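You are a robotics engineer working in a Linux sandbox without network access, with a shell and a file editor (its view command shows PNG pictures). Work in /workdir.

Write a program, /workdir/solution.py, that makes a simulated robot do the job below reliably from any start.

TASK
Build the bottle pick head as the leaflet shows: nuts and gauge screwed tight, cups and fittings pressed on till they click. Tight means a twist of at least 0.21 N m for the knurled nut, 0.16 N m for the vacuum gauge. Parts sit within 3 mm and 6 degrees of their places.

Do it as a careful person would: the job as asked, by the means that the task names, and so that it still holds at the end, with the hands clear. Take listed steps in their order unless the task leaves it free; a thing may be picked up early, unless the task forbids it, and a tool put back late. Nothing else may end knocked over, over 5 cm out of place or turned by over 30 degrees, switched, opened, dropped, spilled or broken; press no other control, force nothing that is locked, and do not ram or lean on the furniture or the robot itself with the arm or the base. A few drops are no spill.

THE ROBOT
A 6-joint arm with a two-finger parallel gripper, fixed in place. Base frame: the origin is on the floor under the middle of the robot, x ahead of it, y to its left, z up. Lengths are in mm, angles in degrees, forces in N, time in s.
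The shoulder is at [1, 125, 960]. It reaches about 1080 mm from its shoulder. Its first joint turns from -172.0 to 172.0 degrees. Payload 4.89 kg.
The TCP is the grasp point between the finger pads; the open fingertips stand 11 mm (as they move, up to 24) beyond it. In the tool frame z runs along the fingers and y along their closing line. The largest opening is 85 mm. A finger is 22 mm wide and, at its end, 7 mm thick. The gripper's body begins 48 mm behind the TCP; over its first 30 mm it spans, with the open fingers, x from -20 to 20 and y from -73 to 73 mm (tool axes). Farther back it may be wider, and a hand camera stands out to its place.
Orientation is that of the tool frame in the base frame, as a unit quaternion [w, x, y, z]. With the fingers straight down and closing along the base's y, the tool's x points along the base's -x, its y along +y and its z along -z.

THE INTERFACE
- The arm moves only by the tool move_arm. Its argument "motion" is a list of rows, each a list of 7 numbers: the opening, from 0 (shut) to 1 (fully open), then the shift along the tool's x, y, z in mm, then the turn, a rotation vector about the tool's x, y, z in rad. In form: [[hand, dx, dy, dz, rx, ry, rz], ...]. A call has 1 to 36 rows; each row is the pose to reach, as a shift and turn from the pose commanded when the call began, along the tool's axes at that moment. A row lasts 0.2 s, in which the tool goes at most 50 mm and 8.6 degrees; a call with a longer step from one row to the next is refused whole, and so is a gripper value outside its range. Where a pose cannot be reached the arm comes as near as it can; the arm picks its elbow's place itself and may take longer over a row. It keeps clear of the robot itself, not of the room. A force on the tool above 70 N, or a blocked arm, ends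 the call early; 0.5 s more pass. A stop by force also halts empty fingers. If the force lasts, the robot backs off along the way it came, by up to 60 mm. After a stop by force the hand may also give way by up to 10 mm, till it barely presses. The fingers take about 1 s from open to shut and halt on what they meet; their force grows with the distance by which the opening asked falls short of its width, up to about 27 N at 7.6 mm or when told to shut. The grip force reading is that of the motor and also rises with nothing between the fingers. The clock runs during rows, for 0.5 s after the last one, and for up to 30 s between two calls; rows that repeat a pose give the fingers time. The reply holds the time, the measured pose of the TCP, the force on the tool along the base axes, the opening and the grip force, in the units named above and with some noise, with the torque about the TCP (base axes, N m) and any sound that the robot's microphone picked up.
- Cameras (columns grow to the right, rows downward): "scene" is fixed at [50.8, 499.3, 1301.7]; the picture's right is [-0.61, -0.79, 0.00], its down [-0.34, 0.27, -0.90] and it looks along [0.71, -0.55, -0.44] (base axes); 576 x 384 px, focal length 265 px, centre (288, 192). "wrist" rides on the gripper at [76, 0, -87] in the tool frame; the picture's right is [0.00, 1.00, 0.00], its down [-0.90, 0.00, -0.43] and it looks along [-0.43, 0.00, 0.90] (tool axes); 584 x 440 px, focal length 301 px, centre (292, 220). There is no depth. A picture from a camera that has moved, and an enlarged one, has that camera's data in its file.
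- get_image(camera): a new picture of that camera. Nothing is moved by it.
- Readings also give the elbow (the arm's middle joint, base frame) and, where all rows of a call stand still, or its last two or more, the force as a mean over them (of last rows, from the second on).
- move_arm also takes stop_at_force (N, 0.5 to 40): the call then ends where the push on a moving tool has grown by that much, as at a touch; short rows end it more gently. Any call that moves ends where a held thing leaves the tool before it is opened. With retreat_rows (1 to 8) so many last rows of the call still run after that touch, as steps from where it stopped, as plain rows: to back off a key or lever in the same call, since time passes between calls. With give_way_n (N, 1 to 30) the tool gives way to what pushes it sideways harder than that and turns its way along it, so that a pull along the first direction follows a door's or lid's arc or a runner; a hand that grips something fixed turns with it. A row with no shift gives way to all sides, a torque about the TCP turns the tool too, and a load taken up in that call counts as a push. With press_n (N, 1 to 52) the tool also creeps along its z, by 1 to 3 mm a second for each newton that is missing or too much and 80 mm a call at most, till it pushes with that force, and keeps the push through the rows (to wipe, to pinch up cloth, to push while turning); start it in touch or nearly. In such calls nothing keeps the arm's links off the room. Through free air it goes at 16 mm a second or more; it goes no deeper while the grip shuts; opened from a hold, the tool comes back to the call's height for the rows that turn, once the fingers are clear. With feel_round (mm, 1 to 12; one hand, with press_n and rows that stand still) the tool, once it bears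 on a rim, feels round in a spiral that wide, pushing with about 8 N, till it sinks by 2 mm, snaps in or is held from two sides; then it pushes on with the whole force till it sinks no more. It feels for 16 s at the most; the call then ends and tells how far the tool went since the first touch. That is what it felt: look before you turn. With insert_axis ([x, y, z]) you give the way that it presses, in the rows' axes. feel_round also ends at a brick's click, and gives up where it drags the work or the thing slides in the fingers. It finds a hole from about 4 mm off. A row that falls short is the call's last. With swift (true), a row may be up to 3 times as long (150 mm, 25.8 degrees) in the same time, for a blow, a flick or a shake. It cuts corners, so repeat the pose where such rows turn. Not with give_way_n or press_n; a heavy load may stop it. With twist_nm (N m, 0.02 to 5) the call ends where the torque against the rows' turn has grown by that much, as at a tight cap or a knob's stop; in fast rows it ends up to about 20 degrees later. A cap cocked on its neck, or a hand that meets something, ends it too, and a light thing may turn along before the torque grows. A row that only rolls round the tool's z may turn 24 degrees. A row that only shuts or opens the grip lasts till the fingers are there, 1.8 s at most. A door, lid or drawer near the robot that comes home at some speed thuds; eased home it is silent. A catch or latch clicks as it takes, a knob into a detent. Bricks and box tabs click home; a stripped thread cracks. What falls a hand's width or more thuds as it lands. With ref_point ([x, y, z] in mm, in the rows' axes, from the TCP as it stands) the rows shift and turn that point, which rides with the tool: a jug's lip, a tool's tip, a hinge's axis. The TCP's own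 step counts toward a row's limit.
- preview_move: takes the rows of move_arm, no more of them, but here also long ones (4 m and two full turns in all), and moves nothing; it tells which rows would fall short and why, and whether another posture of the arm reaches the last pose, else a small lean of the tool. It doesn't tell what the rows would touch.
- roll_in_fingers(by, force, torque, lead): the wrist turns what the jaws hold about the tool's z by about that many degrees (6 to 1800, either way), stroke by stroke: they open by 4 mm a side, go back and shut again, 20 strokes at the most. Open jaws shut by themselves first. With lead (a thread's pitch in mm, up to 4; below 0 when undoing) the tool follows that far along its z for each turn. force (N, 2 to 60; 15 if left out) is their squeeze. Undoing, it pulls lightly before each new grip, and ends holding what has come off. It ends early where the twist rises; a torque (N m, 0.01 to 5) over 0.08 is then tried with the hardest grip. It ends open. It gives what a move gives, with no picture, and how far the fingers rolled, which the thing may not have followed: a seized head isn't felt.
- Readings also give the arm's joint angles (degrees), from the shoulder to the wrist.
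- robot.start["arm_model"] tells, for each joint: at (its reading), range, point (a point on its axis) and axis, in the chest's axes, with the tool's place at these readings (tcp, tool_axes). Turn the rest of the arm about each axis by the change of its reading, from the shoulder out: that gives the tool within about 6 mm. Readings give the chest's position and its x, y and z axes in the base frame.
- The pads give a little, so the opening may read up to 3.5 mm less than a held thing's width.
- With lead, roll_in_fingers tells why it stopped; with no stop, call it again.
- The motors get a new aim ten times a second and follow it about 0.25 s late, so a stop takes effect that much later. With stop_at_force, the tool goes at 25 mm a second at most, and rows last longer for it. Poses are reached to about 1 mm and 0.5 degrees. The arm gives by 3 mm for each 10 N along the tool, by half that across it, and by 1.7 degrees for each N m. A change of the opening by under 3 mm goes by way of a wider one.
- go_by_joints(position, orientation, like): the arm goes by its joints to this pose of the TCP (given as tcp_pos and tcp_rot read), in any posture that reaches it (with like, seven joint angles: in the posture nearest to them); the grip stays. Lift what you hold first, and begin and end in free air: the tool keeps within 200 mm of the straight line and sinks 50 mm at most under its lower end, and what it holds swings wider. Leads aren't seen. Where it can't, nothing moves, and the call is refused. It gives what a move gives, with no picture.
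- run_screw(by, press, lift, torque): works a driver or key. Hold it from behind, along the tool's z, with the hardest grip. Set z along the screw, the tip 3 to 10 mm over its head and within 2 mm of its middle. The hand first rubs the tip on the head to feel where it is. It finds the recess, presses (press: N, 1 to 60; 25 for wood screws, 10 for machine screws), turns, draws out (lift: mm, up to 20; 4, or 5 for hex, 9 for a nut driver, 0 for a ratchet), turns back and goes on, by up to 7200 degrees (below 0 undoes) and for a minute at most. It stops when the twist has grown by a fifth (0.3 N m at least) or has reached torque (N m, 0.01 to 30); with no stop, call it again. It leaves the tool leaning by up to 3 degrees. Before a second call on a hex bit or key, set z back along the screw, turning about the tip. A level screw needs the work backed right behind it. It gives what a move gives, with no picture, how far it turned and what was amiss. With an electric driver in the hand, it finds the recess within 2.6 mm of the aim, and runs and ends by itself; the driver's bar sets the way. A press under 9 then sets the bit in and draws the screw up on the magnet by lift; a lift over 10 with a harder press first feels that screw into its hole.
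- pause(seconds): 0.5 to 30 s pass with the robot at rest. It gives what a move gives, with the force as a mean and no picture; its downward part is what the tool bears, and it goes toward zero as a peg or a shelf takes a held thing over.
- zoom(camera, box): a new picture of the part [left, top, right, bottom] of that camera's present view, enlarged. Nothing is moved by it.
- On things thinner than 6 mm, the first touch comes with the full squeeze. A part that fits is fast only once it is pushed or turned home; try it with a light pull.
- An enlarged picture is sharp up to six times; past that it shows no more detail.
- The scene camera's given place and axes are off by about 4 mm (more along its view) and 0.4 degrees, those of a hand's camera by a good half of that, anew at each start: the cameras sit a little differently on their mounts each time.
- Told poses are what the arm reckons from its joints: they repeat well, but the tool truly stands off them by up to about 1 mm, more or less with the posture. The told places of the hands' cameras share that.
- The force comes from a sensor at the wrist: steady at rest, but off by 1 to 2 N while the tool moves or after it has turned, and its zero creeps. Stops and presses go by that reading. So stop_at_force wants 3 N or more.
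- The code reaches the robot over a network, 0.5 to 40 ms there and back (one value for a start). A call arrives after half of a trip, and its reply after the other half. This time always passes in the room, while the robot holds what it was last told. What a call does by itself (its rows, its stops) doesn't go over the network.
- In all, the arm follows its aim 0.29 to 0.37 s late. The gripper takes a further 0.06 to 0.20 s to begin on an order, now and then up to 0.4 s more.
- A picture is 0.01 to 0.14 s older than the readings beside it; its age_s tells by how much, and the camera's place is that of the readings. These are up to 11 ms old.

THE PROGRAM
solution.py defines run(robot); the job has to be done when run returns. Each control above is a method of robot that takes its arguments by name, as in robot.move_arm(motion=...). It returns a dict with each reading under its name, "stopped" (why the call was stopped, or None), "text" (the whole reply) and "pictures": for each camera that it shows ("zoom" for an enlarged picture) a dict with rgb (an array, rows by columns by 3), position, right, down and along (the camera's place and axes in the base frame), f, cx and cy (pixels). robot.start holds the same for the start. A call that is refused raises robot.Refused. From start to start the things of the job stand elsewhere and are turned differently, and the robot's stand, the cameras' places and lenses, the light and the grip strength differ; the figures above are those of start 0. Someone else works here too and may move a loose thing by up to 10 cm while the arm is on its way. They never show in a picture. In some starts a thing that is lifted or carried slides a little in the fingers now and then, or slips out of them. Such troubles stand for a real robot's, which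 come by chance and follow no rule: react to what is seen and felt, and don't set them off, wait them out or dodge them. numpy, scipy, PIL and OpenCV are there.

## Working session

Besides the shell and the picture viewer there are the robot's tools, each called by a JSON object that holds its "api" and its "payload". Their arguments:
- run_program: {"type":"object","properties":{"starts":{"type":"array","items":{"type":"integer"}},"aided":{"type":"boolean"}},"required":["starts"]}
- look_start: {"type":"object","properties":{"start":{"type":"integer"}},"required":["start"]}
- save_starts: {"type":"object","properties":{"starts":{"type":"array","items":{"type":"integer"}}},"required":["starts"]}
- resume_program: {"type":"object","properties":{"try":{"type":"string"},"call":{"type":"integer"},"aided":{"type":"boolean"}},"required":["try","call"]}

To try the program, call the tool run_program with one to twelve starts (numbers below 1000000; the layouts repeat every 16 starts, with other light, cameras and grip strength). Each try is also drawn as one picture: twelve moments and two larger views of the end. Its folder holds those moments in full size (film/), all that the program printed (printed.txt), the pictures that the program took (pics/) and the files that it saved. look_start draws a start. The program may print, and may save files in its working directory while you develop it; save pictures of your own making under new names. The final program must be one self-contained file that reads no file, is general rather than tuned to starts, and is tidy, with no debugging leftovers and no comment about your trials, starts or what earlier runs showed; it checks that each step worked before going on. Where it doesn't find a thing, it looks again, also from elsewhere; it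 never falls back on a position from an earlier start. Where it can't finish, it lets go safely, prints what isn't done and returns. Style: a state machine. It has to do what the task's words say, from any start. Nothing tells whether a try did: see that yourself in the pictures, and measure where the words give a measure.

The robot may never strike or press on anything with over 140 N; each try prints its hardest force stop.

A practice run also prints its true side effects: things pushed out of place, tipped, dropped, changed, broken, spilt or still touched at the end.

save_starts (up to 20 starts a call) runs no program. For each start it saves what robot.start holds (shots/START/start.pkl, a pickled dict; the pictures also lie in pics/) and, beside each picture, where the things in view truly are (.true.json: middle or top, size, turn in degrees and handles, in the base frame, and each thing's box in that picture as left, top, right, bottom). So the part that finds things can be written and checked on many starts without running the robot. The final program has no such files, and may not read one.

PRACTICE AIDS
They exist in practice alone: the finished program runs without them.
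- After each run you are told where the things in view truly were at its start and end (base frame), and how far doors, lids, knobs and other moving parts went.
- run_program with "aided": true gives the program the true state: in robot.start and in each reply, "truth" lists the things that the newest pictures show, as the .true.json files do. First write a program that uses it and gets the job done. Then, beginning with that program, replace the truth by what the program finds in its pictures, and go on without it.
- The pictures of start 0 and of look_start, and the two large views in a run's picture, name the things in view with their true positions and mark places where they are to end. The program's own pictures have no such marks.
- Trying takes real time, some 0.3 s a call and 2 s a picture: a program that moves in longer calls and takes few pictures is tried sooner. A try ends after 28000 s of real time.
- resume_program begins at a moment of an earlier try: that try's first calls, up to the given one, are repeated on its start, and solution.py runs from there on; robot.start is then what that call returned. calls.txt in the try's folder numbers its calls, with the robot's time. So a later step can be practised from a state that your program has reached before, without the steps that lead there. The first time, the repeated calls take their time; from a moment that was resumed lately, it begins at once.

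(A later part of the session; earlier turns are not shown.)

```bash
cd /workdir && cat src/d_bench.py; sed -n 1,200p src/e_plan.py
```

```text
# --------------------------------------------------------------- the bench

@dataclass(eq=False)
class Seat:
    """A place to which a part is lowered."""
    kind: object
    pose: Pose           # of the part when it is let go
    depth: float = 0.0   # how far it sinks after it could first touch
    push: float = 0.0    # the force that sets it
    clicks: bool = False
    thread: tuple = ()   # length, pitch and the twist to tighten it with
    filled: bool = False
    tight: bool = False
    tries: int = 0

    @property
    def done(self):
        return self.filled and (self.tight or not self.thread)

    @property
    def part(self):
        return Thing(self.kind, self.pose.shifted(-Z * self.thread[0]) if self.tight else self.pose)

    def within(self, reach, place):
        return norm(level(place - self.pose.p)) < reach

    def holds(self, part):
        """Whether a part that was seen is on this seat, or on its way down the thread here."""
        lowest = -4.5 - (self.thread[0] if self.thread else 0)
        return self.within(2.5, part.pose.p) and lowest < part.pose.p[2] - self.pose.p[2] < 2.2 and part.tilt < 7


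def leaflet_steps(frame):
    """The seats on the manifold, in the leaflet's order."""
    def seats(kind, u, places, bottom, *how, **more):
        return [Seat(kind, frame.at(u, v, bottom + kind.height / 2), *how, **more) for v in places]

    return (seats(SLEEVE, ROW, STUD_PLACES, 0, 47.5, 5)
            + seats(SPRING, ROW, STEM_PLACES, -3.2, 4, 5)
            + seats(STEM, ROW, STEM_PLACES, -22.5, 44, 5)
            + seats(BAR, ROW, [0], 28, 42, 7)
            + seats(NUT, ROW, STUD_PLACES, 43, 4.5, 5, thread=(7, 1.25, 0.32))
            + seats(CUP, ROW, STEM_PLACES, 61, 9, 12, clicks=True)
            + seats(RED_FITTING, 0, [-PORT_SPACING / 2], -11, 11, 18, clicks=True)
            + seats(BLUE_FITTING, 0, [PORT_SPACING / 2], -11, 11, 18, clicks=True)
            + seats(GAUGE, 0, [0], -4, 4, 6, thread=(4, 1.0, 0.25)))


class Bench:
    """What is known of the things on the bench."""

    def __init__(self, frame):
        self.frame, self.seats = frame, leaflet_steps(frame)
        self.table = box(frame, (-400, 600), (-900, 900), (TABLE - 200, TABLE))
        self.furniture = {"manifold": manifold_solids(frame)}
        self.loose, self.refuted, self.stem_holes = [], [], []

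    @property
    def fitted(self):
        return [seat.part for seat in self.seats if seat.filled]

    def wanted(self, kind):
        return sum(seat.kind is kind and not seat.filled for seat in self.seats)

    def missing(self, kind):
        return self.wanted(kind) - sum(thing.kind is kind for thing in self.loose)

    @property
    def complete(self):
        """Whether a part is known for each empty seat."""
        return not any(self.missing(seat.kind) > 0 for seat in self.seats)

    def solids(self, without=()):
        """The table, then everything on it but for some things."""
        things = [thing for thing in self.fitted + self.loose
                  if not any(other.kind is thing.kind and norm(other.pose.p - thing.pose.p) < 9 for other in without)]
        return sum([*self.furniture.values(), *(thing.solids for thing in things)], [self.table])

    def exposed_springs(self):
        """The filled seats of springs that no stem holds in place."""
        springs, stems = ([seat for seat in self.seats if seat.kind is kind] for kind in (SPRING, STEM))
        return [spring for spring, stem in zip(springs, stems) if spring.filled and not stem.filled]

    def grid(self, spacing):
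        """Points all over the working part of the table."""
        return self.frame.out(lattice(range(-150, 211, spacing), range(-500, 501, spacing), [TABLE]).reshape(-1, 3))

    def brink(self, points):
        """How near points are to the table's front edge, from 0 to 1."""
        return ramp(self.frame.into(points)[..., 0], -40, -180)

    def spots(self, kind, centre, reach):
        """Points round a place on all the level surfaces on which a kind of part may rest."""
        solids, (u, v, _), spots = self.solids(), self.frame.into(centre), []
        grid = lattice(np.arange(max(u - reach, -230), min(u + reach, 420), 4), np.arange(v - reach, v + reach, 4), [0])
        grid = level(self.frame.out(grid.reshape(-1, 3)))
        for solid in (solid for solid in solids if solid.pose.axis[2] > 0.95 and solid.half[1] > kind.size / 4.4):
            layer = grid + (solid.pose.p[2] + solid.half[2]) * Z
            spots.append(layer[Solids([solid]).gap(layer) < 2.5])
        spots = np.vstack(spots)
        return spots[Solids(solid for solid in solids if not solid.round).gap(spots + 7 * Z) > 4]

    def furnish(self, views):
        """Finds the leaflet and the two boards in some views."""
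        frame = self.frame
        for view in views:
            view.screen([self.table, *self.furniture["manifold"][:2]])
        for foot in find_leaflet(views, frame):
            self.furniture["leaflet"] = leaflet_solids(foot)
        boards = [board for kind in (STEM_BOARD, CUP_BOARD) for board in find_board(kind, views, frame)]
        for board in distinct(board for board in boards if board.score > SEEN):
            self.furniture[board.kind.name] = board.solids
            if board.kind is STEM_BOARD:
                self.stem_holes = [board.pose.at(u, v, 4) for u, v, _ in STEM_BOARD.holes]

    def push_rest(self, thing, shift):
        """Moves the bar's rest, which lies loose, along with a thing that is shifted against it."""
        rest, trail = self.furniture.get("rest"), thing.skin + np.linspace(0, shift, 20)[:, None] + 3 * Z
        if rest:
            pushed = np.minimum.accumulate(Solids(rest).gap(trail).min(1)) < -1.5
            self.furniture["rest"] = [Solid(solid.pose.shifted(pushed.mean() * shift), solid.half) for solid in rest]

    def credit(self, find):
        """How far a find is believed, given the close looks that found no such thing there."""
        return 0.7 ** sum(other.kind is find.kind and norm(other.pose.p - find.pose.p) < 12 for other in self.refuted)

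    def finds(self, views, centre, reach):
        """What may be the missing parts in some views of a place, the best first.  The bar is taken on at once."""
        if self.missing(BAR) > 0:
            for view in views:
                view.screen(self.solids())
            self.loose += [bar for bar in find_bar(views, self.frame) if bar.score * self.credit(bar) > SEEN + 0.1]
        for bar in (thing for thing in self.loose if thing.kind is BAR):
            self.furniture.setdefault("rest", rest_solids(bar.pose))
        for view in views:
            view.screen(self.solids())
        known, solids = self.fitted + self.loose, Solids(self.solids())
        stems = [find_stem(hole, views) for hole in self.stem_holes if self.missing(STEM)]
        finds = distinct((stem for stem in stems if stem.score > SEEN), known)
        for kind in PARTS:
            if self.missing(kind) > sum(find.kind is kind for find in finds):
                found = find_parts(kind, views, self.spots(kind, centre, reach), 0.6)
                found = [Thing(kind, find.pose, merit(find, solids) * self.credit(find)) for find in found]
                finds += distinct((find for find in found if find.score > BARELY_SEEN), known)[:self.missing(kind) + 3]
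        return distinct(finds)

    def terrain(self, margin):
        """A function that gives, for points, the height of the highest thing within a margin round them."""
        def cells(points):
            return tuple(np.clip(self.frame.into(points)[..., :2] / 3 + [200, 300], 0, [399, 599]).astype(int).T)

        skin = np.vstack([solid.fine_skin for solid in self.solids()[1:]])
        heights = np.full((400, 600), self.frame.p[2] + TABLE, np.float32)
        np.maximum.at(heights, cells(skin), skin[:, 2].astype(np.float32))
        heights = cv2.dilate(heights, disc(margin / 3 + 1))
        return lambda points: heights[cells(points)].T


# ------------------------------------------------------------- the planner

MOST_LEAN, MOST_SLANT = 62.0, 50.0
OPENING_MARGINS = ((13, 0.0), (7, 2.0))


@dataclass(eq=False)
class Hold:
    """How a part sits in the fingers: its pose in the tool frame, and how poor a grip that is."""
    kind: object
    pose: Pose
    cost: float = 0.0

    @property
    def slant(self):
        return angle(self.pose.axis, -Z)

    @cached_property
    def skin(self):
        return self.pose.out(self.kind.skin)

    @cached_property
    def width(self):
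        return round(np.ptp(self.skin[:, 1]) if abs(self.pose.axis[1]) > 0.7 else self.kind.width)

    @cached_property
    def reach(self):
        """How far the tool backs off to be clear of the part."""
        return fingertip(self.width) - self.skin[:, 2].min() + 10


@dataclass
class Stance:
    """A pose of the tool at which it takes or leaves a part, and the opening that it has room for there."""
    pose: Pose
    hold: Hold
    cost: float
    opening: int = 0

    @property
    def before(self):
        return self.pose.at(0, 0, -self.hold.reach)

    @property
    def way(self):
        """Poses on the open fingers' way to it."""
        before = self.before
        return self.pose, self.pose.at(0, 0, -self.hold.reach / 2), before, before.shifted(25 * Z), before.shifted(60 * Z)


@dataclass
class Shove:
    """A pose of the shut fingers beside a part or on top of it, and the shift with which they push or drag it."""
    pose: Pose
    shift: np.ndarray
    cost: float
    on_top: bool = False

    @property
    def before(self):
        return self.pose.at(0, 0, -40)


@lru_cache(None)
def holds_of(kind):
    """The sound ways to hold a kind of part."""
    tip = fingertip(kind.width)
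    if kind is BAR:
        return [Hold(kind, Pose(vec(x, 0, tip - depth), turn(Y, slant) @ DOWN @ turn(Z, 90)),
                     0.25 * abs(x) + (12 - depth) / 2 + 0.2 * abs(slant))
                for x in (0, -12, 12, -24, 24) for depth in (12, 8, 5, 2) for slant in (0, -15, 15)]
    zone = np.arange(*kind.zone, 0.5) - kind.height / 2
    hand, holds = Solids(gripper(round(kind.width))), []
    for slant, x, depth in itertools.product(range(-165, 181, 15), range(-12, 13, 3), (1, 2.5, 4, 5.5, 7, 10, 13, 16)):
        pose = Pose(vec(x, 0, tip - depth), turn(Y, slant) @ DOWN).at(0, 0, -zone.mean())
        line = pose.p + zone[:, None] * pose.axis
        held = 0.5 * np.sum((abs(line[:, 0]) < 10) & (line[:, 2] < tip))
        margin = np.minimum(11 - abs(line[:, 0]), tip - line[:, 2]).max()
        gaps = hand.distances(pose.out(kind.skin)).min(1) if held >= 6 and margin >= 3 else None
        if gaps is not None and gaps.min() > -1.2 and np.sort(gaps)[2] > 3:
            cost = np.maximum(np.minimum(np.ptp(zone), (16, 28)) - held, 0) @ (0.3, 0.12) + 0.5 * max(9 - margin, 0)
            holds.append(Hold(kind, pose, cost + 0.1 * abs(x) + 0.05 * depth + (gaps.min() < -0.3)))
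    if kind is not STEM:
        tip, radius = fingertip(kind.height), kind.width / 2
        holds.append(Hold(kind, Pose(vec(0, 0, tip - min(radius - 3, 9)), turn(Y, 90) @ turn(X, 90)), 8))
    return holds


def upright_axes(axis, across):
    """Axes with the third along an axis and the second as near to a direction as can be."""
    first = unit(np.cross(across, axis))
    return np.stack([first, np.cross(axis, first), axis], 1)


def cheapest(choices, extra):
    """The choice whose cost is least once a further cost, which takes long to work out, is added."""
    best, slack = None, 0.0
    for choice in sorted(choices, key=lambda choice: choice.cost):
        slack += 0.006 * bool(best)
        if best and choice.cost > best.cost - slack:
            break
        choice.cost += extra(choice)
        if choice.cost < (best.cost if best else np.inf):
            best = choice
    return best


def vantage(target, yaw, slope, distance, off=20):
    """A pose from which the camera sees a target at a slope to the vertical, off the fingers' line."""
    axes = tool_axes(yaw, direction(yaw, 180 - slope + off))
    return Pose(target - distance * direction(yaw, 180 - slope) - axes @ CAMERA.p, axes)


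def riders(thing, others):
    """The parts that stand on the bar or lean against it, if the thing is the bar."""
    return [other for other in others if thing.kind is BAR and Solids(thing.solids).gap(other.skin - 2 * Z).min() < 1]


class Planner:
    """Chooses poses and ways for the tool that the arm reaches without touching anything."""

    def __init__(self, arm, bench):
        self.arm, self.bench = arm, bench
        self.failed, self.everything = [], None

    def stances(self, holds, poses):
        """The tool's poses that go with some holds and some poses of the part."""
        for hold in holds:
            inverse = hold.pose.inverse
            for pose in poses:
                lean = np.degrees(np.arccos(min(1, max(-1, -pose.R[2] @ inverse.axis))))
                if lean < MOST_LEAN:
                    yield Stance(pose @ inverse, hold, hold.cost + lean / 25 + (lean / 48) ** 6)

    def room(self, stance, solids):
        """What it costs to come to a stance and work the fingers there; sets the stance's opening."""
        pose, width, way = stance.pose, stance.hold.width, stance.way
        shut, best = solids.gripper_gap([pose], width), np.inf
        for margin, price in OPENING_MARGINS:
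            if shut >= LEAST_GAP and price < best and self.arm.reaches(pose):
                gap = min(shut, solids.gripper_gap(way, width + margin))
                cost = price + 0.5 * max(ROOMY_GAP - gap, 0) ** 2
                if gap >= LEAST_GAP and cost < best:
                    best, stance.opening = cost, width + margin
        return best if best == np.inf else best + self.strain(pose, stance.before, way[-1], pose.shifted(60 * Z))

    def strain(self, *poses):
        """What it costs the arm to work at a pose and to pass through some more; a pose that has failed costs extra."""
        if (not all(map(self.arm.reaches, poses))
                or self.everything.gap([self.arm.links(pose) for pose in poses[:2]]).min() < LINK_RADIUS):
            return np.inf
        tried, joints = sum(poses[0].near(pose, 23) for pose in self.failed), self.arm.solve(poses[0])[0]
        return 6 * tried + 8 * (abs(joints[0]) > 105) + (joints[5] / 160) ** 2

    def around(self, point, without=()):
        """The solids that the gripper could meet at a point."""
        self.everything = Solids(self.bench.solids(without))
        return self.everything.near(point + vec(0, 60, 200)[:, None] * Z, 230)

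    def setting(self, hold, seat, solids=None):
        """The best stance from which to leave a held part on a seat; a lying part must have room to be raised."""
        def extra(stance):
            cost, part = self.room(stance, solids), stance.pose @ hold.pose
            if cost < np.inf and lying:
                kind, yaw = hold.kind, heading(part.axis)
                tips = Pose(part.out((np.mean(kind.zone) - kind.height / 2) * Z) + 11 * Z,
                            tool_axes(yaw, -direction(yaw, 61 if kind.reversible else 50)))
                cost += min(self.room(Stance(tips.at(0, 0, -fingertip(hold.width)), hold, 0), solids), 30)
            return cost

        yaws, lying = (0, 180) if hold.kind is BAR else range(0, 360, 15), abs(seat.pose.axis[2]) < 0.99
        poses = [Pose(seat.pose.p, turn(Z, yaw) @ seat.pose.R @ turn(Z, roll))
                 for yaw in yaws for roll in (0, 180)[:1 + lying]]
        solids = solids or self.around(seat.pose.p)
        return cheapest(self.stances([hold], poses), extra)

    def grasp(self, thing, seats, without=()):
        """The best stance from which to take a thing to one of some seats, and that seat."""
        @lru_cache(None)
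        def onward(hold):
            for rank, (seat, there) in enumerate(zip(seats, surroundings)):
                setting = self.setting(hold, seat, there)
                if setting:
                    return setting.cost - hold.cost + rank, seat
            return np.inf, None

        def extra(stance):
            cost = self.room(stance, solids)
            return cost + onward(stance.hold)[0] if cost < np.inf else cost

        solids, *surroundings = (self.around(place.pose.p, [thing, *without]) for place in (thing, *seats))
        axis = thing.pose.axis
        axes = upright_axes(axis, np.cross(Z, axis) if abs(axis[2]) < 0.99 else self.bench.frame.R[:, 1])
        axes, step = (thing.pose.R, 180) if thing.kind is BAR else (axes, 15)
        poses = [Pose(thing.pose.p, axes @ turn(Z, roll)) for roll in range(0, 360, step)]
        if thing.kind is not BAR and thing.kind.reversible:
            poses += [Pose(pose.p, pose.R @ DOWN) for pose in poses]
        holds = [hold for hold in holds_of(thing.kind) if hold.slant < MOST_SLANT or not all(s.depth for s in seats)]
```

```bash
cd /workdir && sed -n 200,400p src/e_plan.py; cat src/f_skills.py
```

```text
        holds = [hold for hold in holds_of(thing.kind) if hold.slant < MOST_SLANT or not all(s.depth for s in seats)]
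        best = cheapest(self.stances(holds, poses), extra)
        return best and (best, onward(best.hold)[1])

    def berths(self, thing, tilt):
        """Seats on free places of the table, near a thing, where it can rest at a tilt."""
        bench, kind = self.bench, thing.kind
        solids = Solids(bench.solids([thing])[1:])
        spots = bench.grid(10)
        free, radius = solids.gap(spots + 15 * Z) - kind.size, norm(level(spots - self.arm.base))
        cost = (norm(spots - thing.pose.p) + 25 * np.maximum(50 - free, 0) + 600 * bench.brink(spots)
                + 4 * np.maximum(abs(radius - 620) - 130, 0))
        axes, seats = bench.frame.R @ turn(Y, tilt), []
        for _ in range(3):
            spot = spots[cost.argmin()]
            cost[norm(spots - spot) < 80] = np.inf
            seats.append(Seat(kind, Pose(spot - (kind.skin @ axes[2]).min() * Z, axes)))
        return seats

    def errand(self, thing, seat, without=()):
        """A stance and a goal for a thing: the seat if that is easy, else a free place where it rests more upright."""
        plans = [(0, self.grasp(thing, [seat], without) if seat else None)]
        for tilt in sorted({0, *thing.kind.rests}):
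            detour = 6 + tilt / 9 + (60 if seat and tilt > thing.tilt - 20 else 0)
            if all(not plan or price + plan[0].cost > detour + 3 for price, plan in plans):
                plans.append((detour, self.grasp(thing, self.berths(thing, tilt), without)))
        return min(plans, key=lambda pair: pair[0] + pair[1][0].cost if pair[1] else np.inf)[1]

    def unloading(self, hold):
        """A pose of the tool at which a part is down on a free place, if possible as it would rest there."""
        thing = Thing(hold.kind, self.arm.aim @ hold.pose)
        berths = [berth for tilt in sorted({0, *hold.kind.rests}) for berth in self.berths(thing, tilt)]
        stance = next(filter(None, (self.setting(hold, berth) for berth in berths)), None)
        return stance.pose if stance else self.arm.aim.shifted(berths[0].pose.p - thing.pose.p)

    def slides(self, thing):
        """Level shifts that bring a thing to more room, each with its cost; loose things may be pushed along."""
        bench, bottom = self.bench, thing.skin[:, 2].min()
        solids, foot = Solids(bench.solids([thing])), level(thing.pose.p) + bottom * Z
        fixed = [solid for name, piece in bench.furniture.items() for solid in piece if name != "rest"]
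        walls = Solids(s for s in fixed + [s for part in bench.fitted for s in part.solids] if s.fine_skin[:, 2].max() > bottom + 5)
        for way in circle(16) @ bench.frame.R.T:
            shifts = np.arange(12, 170, 12)[:, None] * way
            free, alone = (np.minimum.accumulate(some.gap(thing.skin + shifts[:, None] + 3 * Z).min(1)) > -2.8
                           for some in (walls, solids))
            costs = (0.25 * np.maximum(58 - walls.gap(foot + shifts + 25 * Z), 0) + norm(shifts) / 30
                     + solids.gap(foot + shifts) / 4 + 6 * bench.brink(foot + shifts) + 0.2 * np.cumsum(~alone) ** 3)
            if free[1]:
                yield shifts[1 + costs[free][1:].argmin()], costs[free][1:].min()

    def shoves(self, thing, shift, cost):
        """Ways to hold the shut fingers for moving a thing by a shift."""
        spots = {BAR: np.outer((0, -52, 52, -115, 115), Y), STEM: np.outer((0, -25, 25), Z)}.get(thing.kind, [0 * Z])
        leans = [(0, 0), *itertools.product((22, 40), (0, 90, 180, 270))]
        for spot, yaw, (lean, side) in itertools.product(spots, (0, 90, 180, 270), leans):
            axes = tool_axes(heading(shift) + yaw, -direction(heading(shift) + side, lean))
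            tips = Pose(level(thing.pose.out(spot) - fingertip(0) * axes[:, 2]) - (gripper_skin(0, 8) @ axes[2]).min() * Z, axes)
            price = cost + lean / 20 + norm(spot) / 25
            for height in (3,) if thing.kind is BAR else (3, 10):
                yield Shove(tips.shifted((thing.skin[:, 2].min() + height) * Z), shift, price + height / 4)
            if thing.kind is BAR and thing.tilt < 20:
                yield Shove(tips.shifted((thing.pose.out(spot)[2] + 11) * Z), shift, price + lean / 10, on_top=True)

    def shove(self, thing):
        """The best way to move a thing that the fingers cannot take to where there is more room, or None."""
        def extra(shove):
            if not shove.on_top:
                beside = (shove.pose.shifted(-back * unit(shove.shift)) for back in itertools.count(12, 4))
                shove.pose = next(q for q in beside if own.gripper_gap([q, q.at(0, 0, -20)], 0) > 2.5)
            end, before = shove.pose.shifted(shove.shift), shove.before
            legs = ([shove.pose], [before, before.at(0, 0, 20), before.shifted(40 * Z), end.at(0, 0, -40)],
                    shove.pose.steps_to(end, 15))
            if any(solids.gripper_gap(leg, 0) < LEAST_GAP for leg in legs):
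                return np.inf
            return self.strain(shove.pose, end, before, end.at(0, 0, -40))

        solids, own = self.around(thing.pose.p, [thing]), Solids(thing.solids)
        return cheapest((shove for slide in self.slides(thing) for shove in self.shoves(thing, *slide)), extra)

    def way_out(self, stance, thing):
        """The least level shift after which a part that was taken can be lifted past any overhang."""
        def clear(shift):
            trail = [shift / 2 + 2 * Z] + [shift + height * Z for height in range(2, 60, 8)]
            return (solids.gap([thing.skin + step for step in trail]).min() > 0
                    and solids.gripper_gap([stance.pose.shifted(step) for step in trail], stance.hold.width) > 0)

        solids = self.around(thing.pose.p, [thing])
        shifts = [np.zeros(3)] + [length * way for length in (8, 16, 28, 45) for way in circle(12)]
        return next(filter(clear, shifts), shifts[0])

    def touches(self, stance, thing):
        return Solids(thing.solids).gripper_gap(stance.way, stance.opening) < LEAST_GAP

    def within_reach(self, pose, target):
        """A pose swung about a target, toward or away from the robot, till the arm reaches it in free air."""
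        terrain = self.bench.terrain(20)
        poses = (pose.turned(turn(np.cross(target - self.arm.base, Z), by), target) for by in (0, 8, -8, 16, -16, 24, -24, 32, 40))
        return next((q for q in poses if self.arm.reaches(q) and self.rise(q, gripper_skin(85, 8), terrain) < -20), self.arm.aim)

    def vantages(self, thing, count):
        """Poses near the present one that show a thing from different sides."""
        centre, terrain = thing.pose.p, self.bench.terrain(15)
        solids = Solids(s for s in self.around(centre, [thing]).solids if norm(level(s.pose.p - centre)) > 3)
        marks, choices = thing.skin[::len(thing.skin) // 11] + 2 * Z, []
        for yaw, slope in itertools.product(range(0, 360, 30), (15, 32, 48)):
            for distance in (230, 290, 350):
                pose = vantage(centre, heading(self.bench.frame.R[:, 0]) + yaw, slope, distance)
                if self.arm.reaches(pose) and self.rise(pose, gripper_skin(85, 8), terrain) < -20:
                    sight = unit(pose.out(CAMERA.p) - centre)
                    hidden = (solids.gap(marks + np.arange(3, 130, 4)[:, None, None] * sight).min(0) < 0).mean()
                    choices.append((pose, sight, 12 * hidden + abs(slope - 32) / 16 + distance / 60))
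                    break
        chosen, yaw = [], self.arm.yaw_of(self.arm.aim)
        for _ in range(min(count, len(choices))):
            costs = [cost + abs(self.arm.yaw_of(pose) - yaw) / 120
                     + sum(max(40 - angle(sight, other), 0) / 3 for _, other, _ in chosen)
                     for pose, sight, cost in choices]
            chosen.append(choices.pop(int(np.argmin(costs))))
            yaw = self.arm.yaw_of(chosen[-1][0])
        return [pose for pose, _, _ in chosen]

    def rise(self, pose, skin, terrain):
        """How far a pose must be raised for a skin on the tool, and the arm's links, to be above the terrain."""
        underside = self.arm.links(pose)[:, None] + LINK_RADIUS * (np.vstack([0.7 * circle(9), 0.25 * circle(3)]) - Z)
        points = np.vstack([pose.out(skin), *underside])
        return (terrain(points) - points[:, 2]).max()

    def detour(self, goal, hold):
        """Places by way of which a part is carried over open table, where a fall does least harm."""
        arm, bench, ends = self.arm, self.bench, (self.arm.aim, goal)
        points = np.array([end.out(hold.pose.p) for end in ends] + [
            point for point in bench.grid(40)
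            if all(arm.reaches(Pose(point + 90 * Z, tool_axes(heading(point), end.axis)), 16) for end in ends)])
        trails, table = np.linspace(points[:, None], points, 18)[1:-1], points[-1, 2]
        harm = (1 + 3 * bench.brink(trails) + ((bench.terrain(hold.kind.width / 2 + 18)(trails) - table) / 22) ** 2
                + 2 * ramp(bench.terrain(60)(trails) - table, 20, 50))
        lengths = norm(level(points[:, None] - points))
        costs = (harm.mean(0) * lengths + 40) * (lengths < 300)
        onward, places, here = dijkstra(costs, indices=1, return_predecessors=True)[1], [], 0
        while onward[here] > 1:
            here = onward[here]
            places.append(points[here])
        return places

    def route(self, goal, skin, step, margin, floor, via=()):
        """Poses that lead to a goal by way of some places, with a margin over everything and above a floor."""
        start, bare = self.arm.aim, self.bench.terrain(margin)
        across = [start] + self.arm.sweep(goal, step, via)
        rises = [self.rise(q, skin, lambda points: np.maximum(bare(points) + margin, floor)) for q in across]
        heights = np.add(rises if via else np.maximum(rises, 0), [q.p[2] for q in across])
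        heights = np.append(maximum_filter1d(heights, 3)[:-1], max(*heights[-2:], goal.p[2]))
        if not via:
            heights = np.minimum(np.maximum.accumulate(heights), np.maximum.accumulate(heights[::-1])[::-1])
        apart = abs(np.subtract.outer(*[np.arange(len(heights))] * 2))
        heights = (heights - (2 if via else 0.7) * step * apart).max(1)
        across = [self.arm.drawn_in(Pose(vec(*q.p[:2], z), q.R)) for q, z in zip(across, heights)]
        return across[:1] * 2 * bool(across[0].p[2] > start.p[2]) + across[1:] + [across[-1], goal]


# -------------------------------------------------------------- the skills

CARRY_HEIGHT = 22


class Eye:
    """Takes enlarged pictures with the wrist camera."""

    def __init__(self, robot, arm):
        self.robot, self.arm = robot, arm
        self.mount, self.grey = np.zeros(6), None
        self.lens = View(robot.get_image(camera="wrist")["pictures"]["wrist"], self.mount, None, arm.width)

    def zoom(self, middle, half, *scene):
        box_ = [int(round(v)) for v in (*(middle - half), *(middle + half))]
        picture = self.robot.zoom(camera="wrist", box=box_)["pictures"]["zoom"]
        return View(picture, self.mount, self.grey, self.arm.width, *scene)

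    def overview(self):
        """Two pictures that cover the part of the view that is clear of the fingers."""
        size = self.lens.size
        return [self.zoom(size * [across, 0.29], size * 0.29) for across in (0.29, 0.71)]

    def learn_grey(self, views):
        """Takes the table's colour from some views of it."""
        self.grey = np.median([view.rgb[::8, ::8] for view in views], (0, 1, 2))
        for view in views:
            view.grey = self.grey

    def close_up(self, point, span, screens=()):
        local, size = CAMERA.into(self.arm.pose.into(point)), self.lens.size
        half = size / 2 / np.clip(size[1] * local[2] / (self.lens.f * span), 1.2, 6)
        return self.zoom(np.clip(self.lens.pixels(local), half, size - half), half, screens, local[2])


def fineness(views, point):
    """How closely edges can be expected to match in some views."""
    return max(0.25, 0.7 / min(view.scale(point) for view in views))


def refit(thing, views, freedom, shifts=np.zeros((1, 3)), frame=np.eye(3), rank=lambda find: find.score):
    """A thing's pose drawn onto its edges in some views, starting from where it should be or beside that."""
    fit = Fit(thing.kind, views, thing.pose.p + shifts, [thing.pose.R] * len(shifts))
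    tolerance = fineness(views, thing.pose.p)
    fit.refine(np.geomspace(min(3 * max(freedom[:3]), 2), tolerance, 8), freedom, frame)
    return max(fit.things(tolerance), key=rank)


class Hand:
    """Looks at parts, takes them, sets them down and tightens them."""

    def __init__(self, robot, arm, eye, bench):
        self.robot, self.arm, self.eye, self.bench = robot, arm, eye, bench
        self.planner = Planner(arm, bench)
        self.hold = None

    def check_grip(self):
        if self.hold and self.arm.width < min(self.hold.width - 8, 7):
            kind, self.hold = self.hold.kind, None
            raise Trouble(f"the {kind.name} slipped out of the fingers")

    def move(self, *goals, **options):
        """Moves through free air, and makes sure of having arrived."""
        arm, goal = self.arm, goals[-1]
        stopped = arm.move(*goals, **options)["stopped"]
        if not stopped and arm.pose.near(goal, 12) and not arm.pose.near(goal, 3):
            stopped = arm.move(goal, step=4, stop_at_force=10)["stopped"]
        if stopped and self.hold:
            arm.grip(0)
        self.check_grip()
        if not arm.pose.near(goal, 3.5):
            raise Trouble(f"the arm did not get where it should ({stopped or 'out of reach'})")

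    def travel(self, goal, floor=45):
        """Goes to a pose over everything on the bench; a part is carried low and round things where that can be."""
        arm, planner, hold, table = self.arm, self.planner, self.hold, self.bench.frame.p[2] + TABLE
        skin = gripper_skin(round(max(arm.opening, arm.width)), 8)
        skin, step = (np.vstack([skin, hold.skin]), 20) if hold else (skin, 40)
        via = planner.detour(goal, hold) if hold and hold.kind is not BAR else ()
        route = via and planner.route(goal, skin, step, 12, table + CARRY_HEIGHT, via)
        if not route or not all(map(arm.reaches, route)):
            route = planner.route(goal, skin, step, 12, table + (CARRY_HEIGHT if hold else floor))
        self.move(*route, step=1.24 * step)

    def look_from(self, pose, floor=45):
        """Goes to a pose for a picture, which tells as much if the arm falls a little short."""
        try:
            self.travel(pose, floor)
        except Trouble:
            if self.arm.reply["stopped"] and "force" in self.arm.reply["stopped"]:
                raise

    def examine(self, thing, seated=False):
        """A thing's pose from close pictures of it, or None if it isn't there."""
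        kind, centre, views, found = thing.kind, thing.pose.p, [], None
        screens = self.bench.solids([thing])
        for pose in self.planner.vantages(thing, 3):
            self.look_from(pose)
            views.append(self.eye.close_up(centre, min(2 * kind.size + 45, 260), screens))
            if len(views) < 2:
                continue
            finds = [refit(thing, views, (5, 5, 5, 12, 12, 12), np.arange(-3, 13, 3)[:, None] * Z)]
            if not seated and kind is not BAR:
                finds += find_parts(kind, views, self.bench.spots(kind, centre, 14), fineness(views, centre), 80)
            found = max(finds, key=lambda find, solids=Solids(screens): merit(find, solids))
            if found.score > SURELY_SEEN:
                break
        if found and found.score > SEEN:
            return found
        self.bench.refuted.append(thing)
        return None

    def glance(self, thing):
        """Makes sure from where the hand is that a thing is still there; gives how far off it is seen."""
        view = self.eye.close_up(thing.pose.p, 2 * thing.kind.size + 35, self.bench.solids([thing]))
        if view.locate(view.eye.into(thing.skin))[2].mean() < 0.6:
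            return np.zeros(3)
        seen = refit(thing, [view], (0.4, 0.4, 0.2, 0.3, 0.3, 0.3))
        if seen.score < FAINTLY_SEEN:
            raise Trouble(f"the {thing.kind.name} seems to have moved")
        return seen.pose.p - thing.pose.p

    def pick(self, thing, stance):
        arm, kind, goal = self.arm, thing.kind, stance.pose
        self.planner.failed.append(goal)
        arm.opening = stance.opening
        self.travel(stance.before)
        goal = goal.shifted(self.glance(thing))
        self.move(goal.at(0, 0, 8 - stance.hold.reach), goal, step=4, stop_at_force=6)
        pose = arm.pose.inverse @ goal @ stance.hold.pose
        arm.grip(0)
        if not -4.5 < arm.width - stance.hold.width < 2.5:
            arm.grip(stance.opening)
            raise Trouble(f"the fingers did not close on the {kind.name} as they should")
        self.hold = Hold(kind, Pose(pose.p * [1, 0, 1], stance.hold.pose.R))
        self.bench.loose.remove(thing)
        free = goal.shifted(self.planner.way_out(stance, thing))
        self.move(free.shifted(2 * Z), free.shifted(20 * Z), step=4, settle=0, stop_at_force=15)
        self.planner.failed.pop()

    def shove(self, thing, shove):
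        arm, end = self.arm, shove.pose.shifted(shove.shift)
        self.planner.failed.append(shove.pose)
        arm.grip(0)
        self.travel(shove.before)
        self.bench.loose.remove(thing)
        self.move(shove.pose, step=4, stop_at_force=6)
        if shove.on_top:
            arm.move(*[shove.pose] * 6, end, step=3, press_n=8)
        else:
            arm.move(end, step=4, stop_at_force=10)
        self.bench.push_rest(thing, level(arm.pose.p - shove.pose.p))
        clear = arm.aim.shifted(-4 * unit(shove.shift)).at(0, 0, -4)
        self.move(clear, clear.at(0, 0, -36), step=5)

    def see_hold(self):
        """Measures how the held part sits in the fingers, and tells whether it has slid."""
        def support(find):
            gap = fingers.gap(find.skin).min()
            return find.score * ramp(gap, 1.5, 0.3) * ramp(gap + width / 25, -1.3, -0.7)

        def belief(find):
            shift, swung = norm(find.pose.p - part.pose.p), angle(find.pose.axis, part.pose.axis)
            return support(find) * (1 - firm * shift / 120 - swung / 130)

        def best_of(fit):
            fit.refine(np.geomspace(2, 0.25, 8), (4, 1.5, 4, 3, 8, 3), tool.R)
            return max(fit.things(0.25), key=belief)

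        kind, old, width = self.hold.kind, self.hold.pose, self.arm.width
        view = self.eye.close_up(self.arm.pose.out(old.p), 2 * kind.size + 35, self.bench.solids())
        view.held_width, firm = width, width > self.hold.width - 3.5
        tool, part, fingers = view.tool, Thing(kind, view.tool @ old), Solids(view.fingers)
        still = refit(part, [view], (0.4, 0.3, 0.15, 0.7, 2, 0.7), frame=tool.R)
        shifts = lattice(range(-16, 17, 4), [0], range(-12, 29, 4)).reshape(-1, 3) @ tool.R.T
        turned = [tool @ old.turned(turn(X, skew) @ turn(Y, by), 20 * Z) for by in range(-36, 37, 9) for skew in (0, -7, 7)]
        finds = [best_of(Fit(kind, [view], pose.p + shifts, [pose.R] * len(shifts))) for pose in turned]
        for count in (10, 4, 2):
            poses = [find.pose for find in sorted(finds, key=belief)[-count:]]
            finds = [best_of(Fit(kind, [view], [pose.p], [pose.R]).shaken(120, 3)) for pose in poses]
        moved = max(finds, key=belief)
        across = norm(view.project(moved.skin) - view.project(still.skin)).max() / view.scale(part.pose.p)
        slid = support(moved) > max((1.45 if across > 1.6 else 2) * support(still) + 0.03, FAINTLY_SEEN)
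        if slid or still.score > FAINTLY_SEEN:
            self.hold = Hold(kind, tool.inverse @ (moved if slid else still).pose)
        return slid

    def hover(self, seat):
        """Brings the held part to just above a seat; gives the stance at which it will sit there."""
        for _ in range(3):
            stance = self.planner.setting(self.hold, seat)
            if not stance:
                raise Trouble(f"the {seat.kind.name} sits badly in the fingers")
            self.travel(stance.pose.shifted((seat.depth + CARRY_HEIGHT) * Z))
            if not self.see_hold():
                break
        stance.pose, stance.hold = stance.pose @ stance.hold.pose @ self.hold.pose.inverse, self.hold
        goal = stance.pose.shifted((seat.depth + 4) * Z)
        self.move(goal.shifted(10 * Z), goal, step=4, stop_at_force=5)
        if norm(level(self.arm.pose.p - goal.p)) > 0.4:
            self.move(goal.shifted(0.6 * level(goal.p - self.arm.pose.p) - Z))
        return stance

    def lower(self, seat, stance, spiral):
        """Lowers and presses the held part; tells whether it went home."""
        def short():
            self.check_grip()
            return arm.pose.p[2] - stance.pose.p[2]

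        arm = self.arm
        press = dict(press_n=seat.push, feel_round=spiral, insert_axis=(-Z @ arm.aim.R).tolist())
        if seat.clicks:
            if any(arm.follow([arm.aim] * 5, **press).get("heard") and short() < 3 for _ in range(2)):
                return True
            return short() < 2 and bool(arm.move(arm.aim.shifted(4 * Z), step=0.4, stop_at_force=3)["stopped"])
        arm.move(arm.aim.shifted(-(short() + 6) * Z), step=1.7 if seat.depth > 5 else 1, settle=1, stop_at_force=3.5)
        if not seat.push:
            return short() < 3.5
        if short() > 1.8:
            arm.follow([arm.aim] * 5, **press)
        return -3.5 < short() < 2.2 and norm(level(arm.pose.p - stance.pose.p)) < 4.5

    def put(self, seat):
        """Sets the held part on a seat and keeps hold of it; gives the stance at which it sits."""
        for spiral in (2, 3, 4):
            stance = self.hover(seat)
            if self.lower(seat, stance, spiral):
                return stance
            self.planner.failed.append(stance.pose)
            self.move(stance.pose.shifted((seat.depth + CARRY_HEIGHT) * Z), step=4, stop_at_force=15)
            for spring in self.bench.exposed_springs():
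                if spring.within(5, seat.pose.p):
                    self.glance(spring.part)
        raise Trouble(f"the {seat.kind.name} does not go home")

    def unload(self):
        """Sets the held part down on a free place, or leaves it where it is if it sticks."""
        arm = self.arm
        stuck = arm.move(arm.aim.shifted(25 * Z), step=3, stop_at_force=12)["stopped"]
        self.check_grip()
        if not stuck:
            self.see_hold()
            self.travel(self.planner.unloading(self.hold).shifted(35 * Z))
        arm.move(arm.aim.shifted(-60 * Z), step=2, stop_at_force=4)
        self.let_go(min(arm.width + 10, FULL_OPENING), self.hold.reach)

    def let_go(self, opening, reach):
        self.hold = None
        self.arm.grip(opening)
        self.move(self.arm.aim.at(0, 0, -reach), step=8, settle=1)

    def tighten(self, seat, part):
        """Screws down a part that sits on its thread; tells whether the twist rose as asked."""
        arm, (length, pitch, twist) = self.arm, seat.thread
        stroke = 50 if seat.kind is GAUGE else 720
        hold = min((hold for hold in holds_of(seat.kind) if hold.slant < 1), key=lambda hold: hold.cost)
        home = seat.pose.p + (hold.pose.p[2] - length) * Z
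        yaws = heading(self.bench.frame.R[:, 0]) + vec(0, 180)
        yaw = min(yaws, key=lambda yaw: abs(arm.solve(Pose(home, tool_axes(yaw)))[0][5]))
        axes, left = tool_axes(yaw + min(stroke, 120) / 2), part.pose.p[2] - seat.pose.p[2] + length
        arm.opening = hold.width + 10
        self.travel(Pose(home + (left + hold.reach) * Z, axes))
        self.move(Pose(home + left * Z, axes), step=4, stop_at_force=6)
        while True:
            reply = arm.take(self.robot.roll_in_fingers(by=stroke, force=15, torque=twist, lead=pitch))
            left -= pitch * stroke / 360
            if reply["stopped"] or left < -3:
                break
            self.move(*arm.sweep(Pose(home + max(left, 0) * Z, axes), 5), settle=1)
        self.let_go(hold.width + 10, hold.reach + 5)
        return "torque asked" in (reply["stopped"] or "")
```

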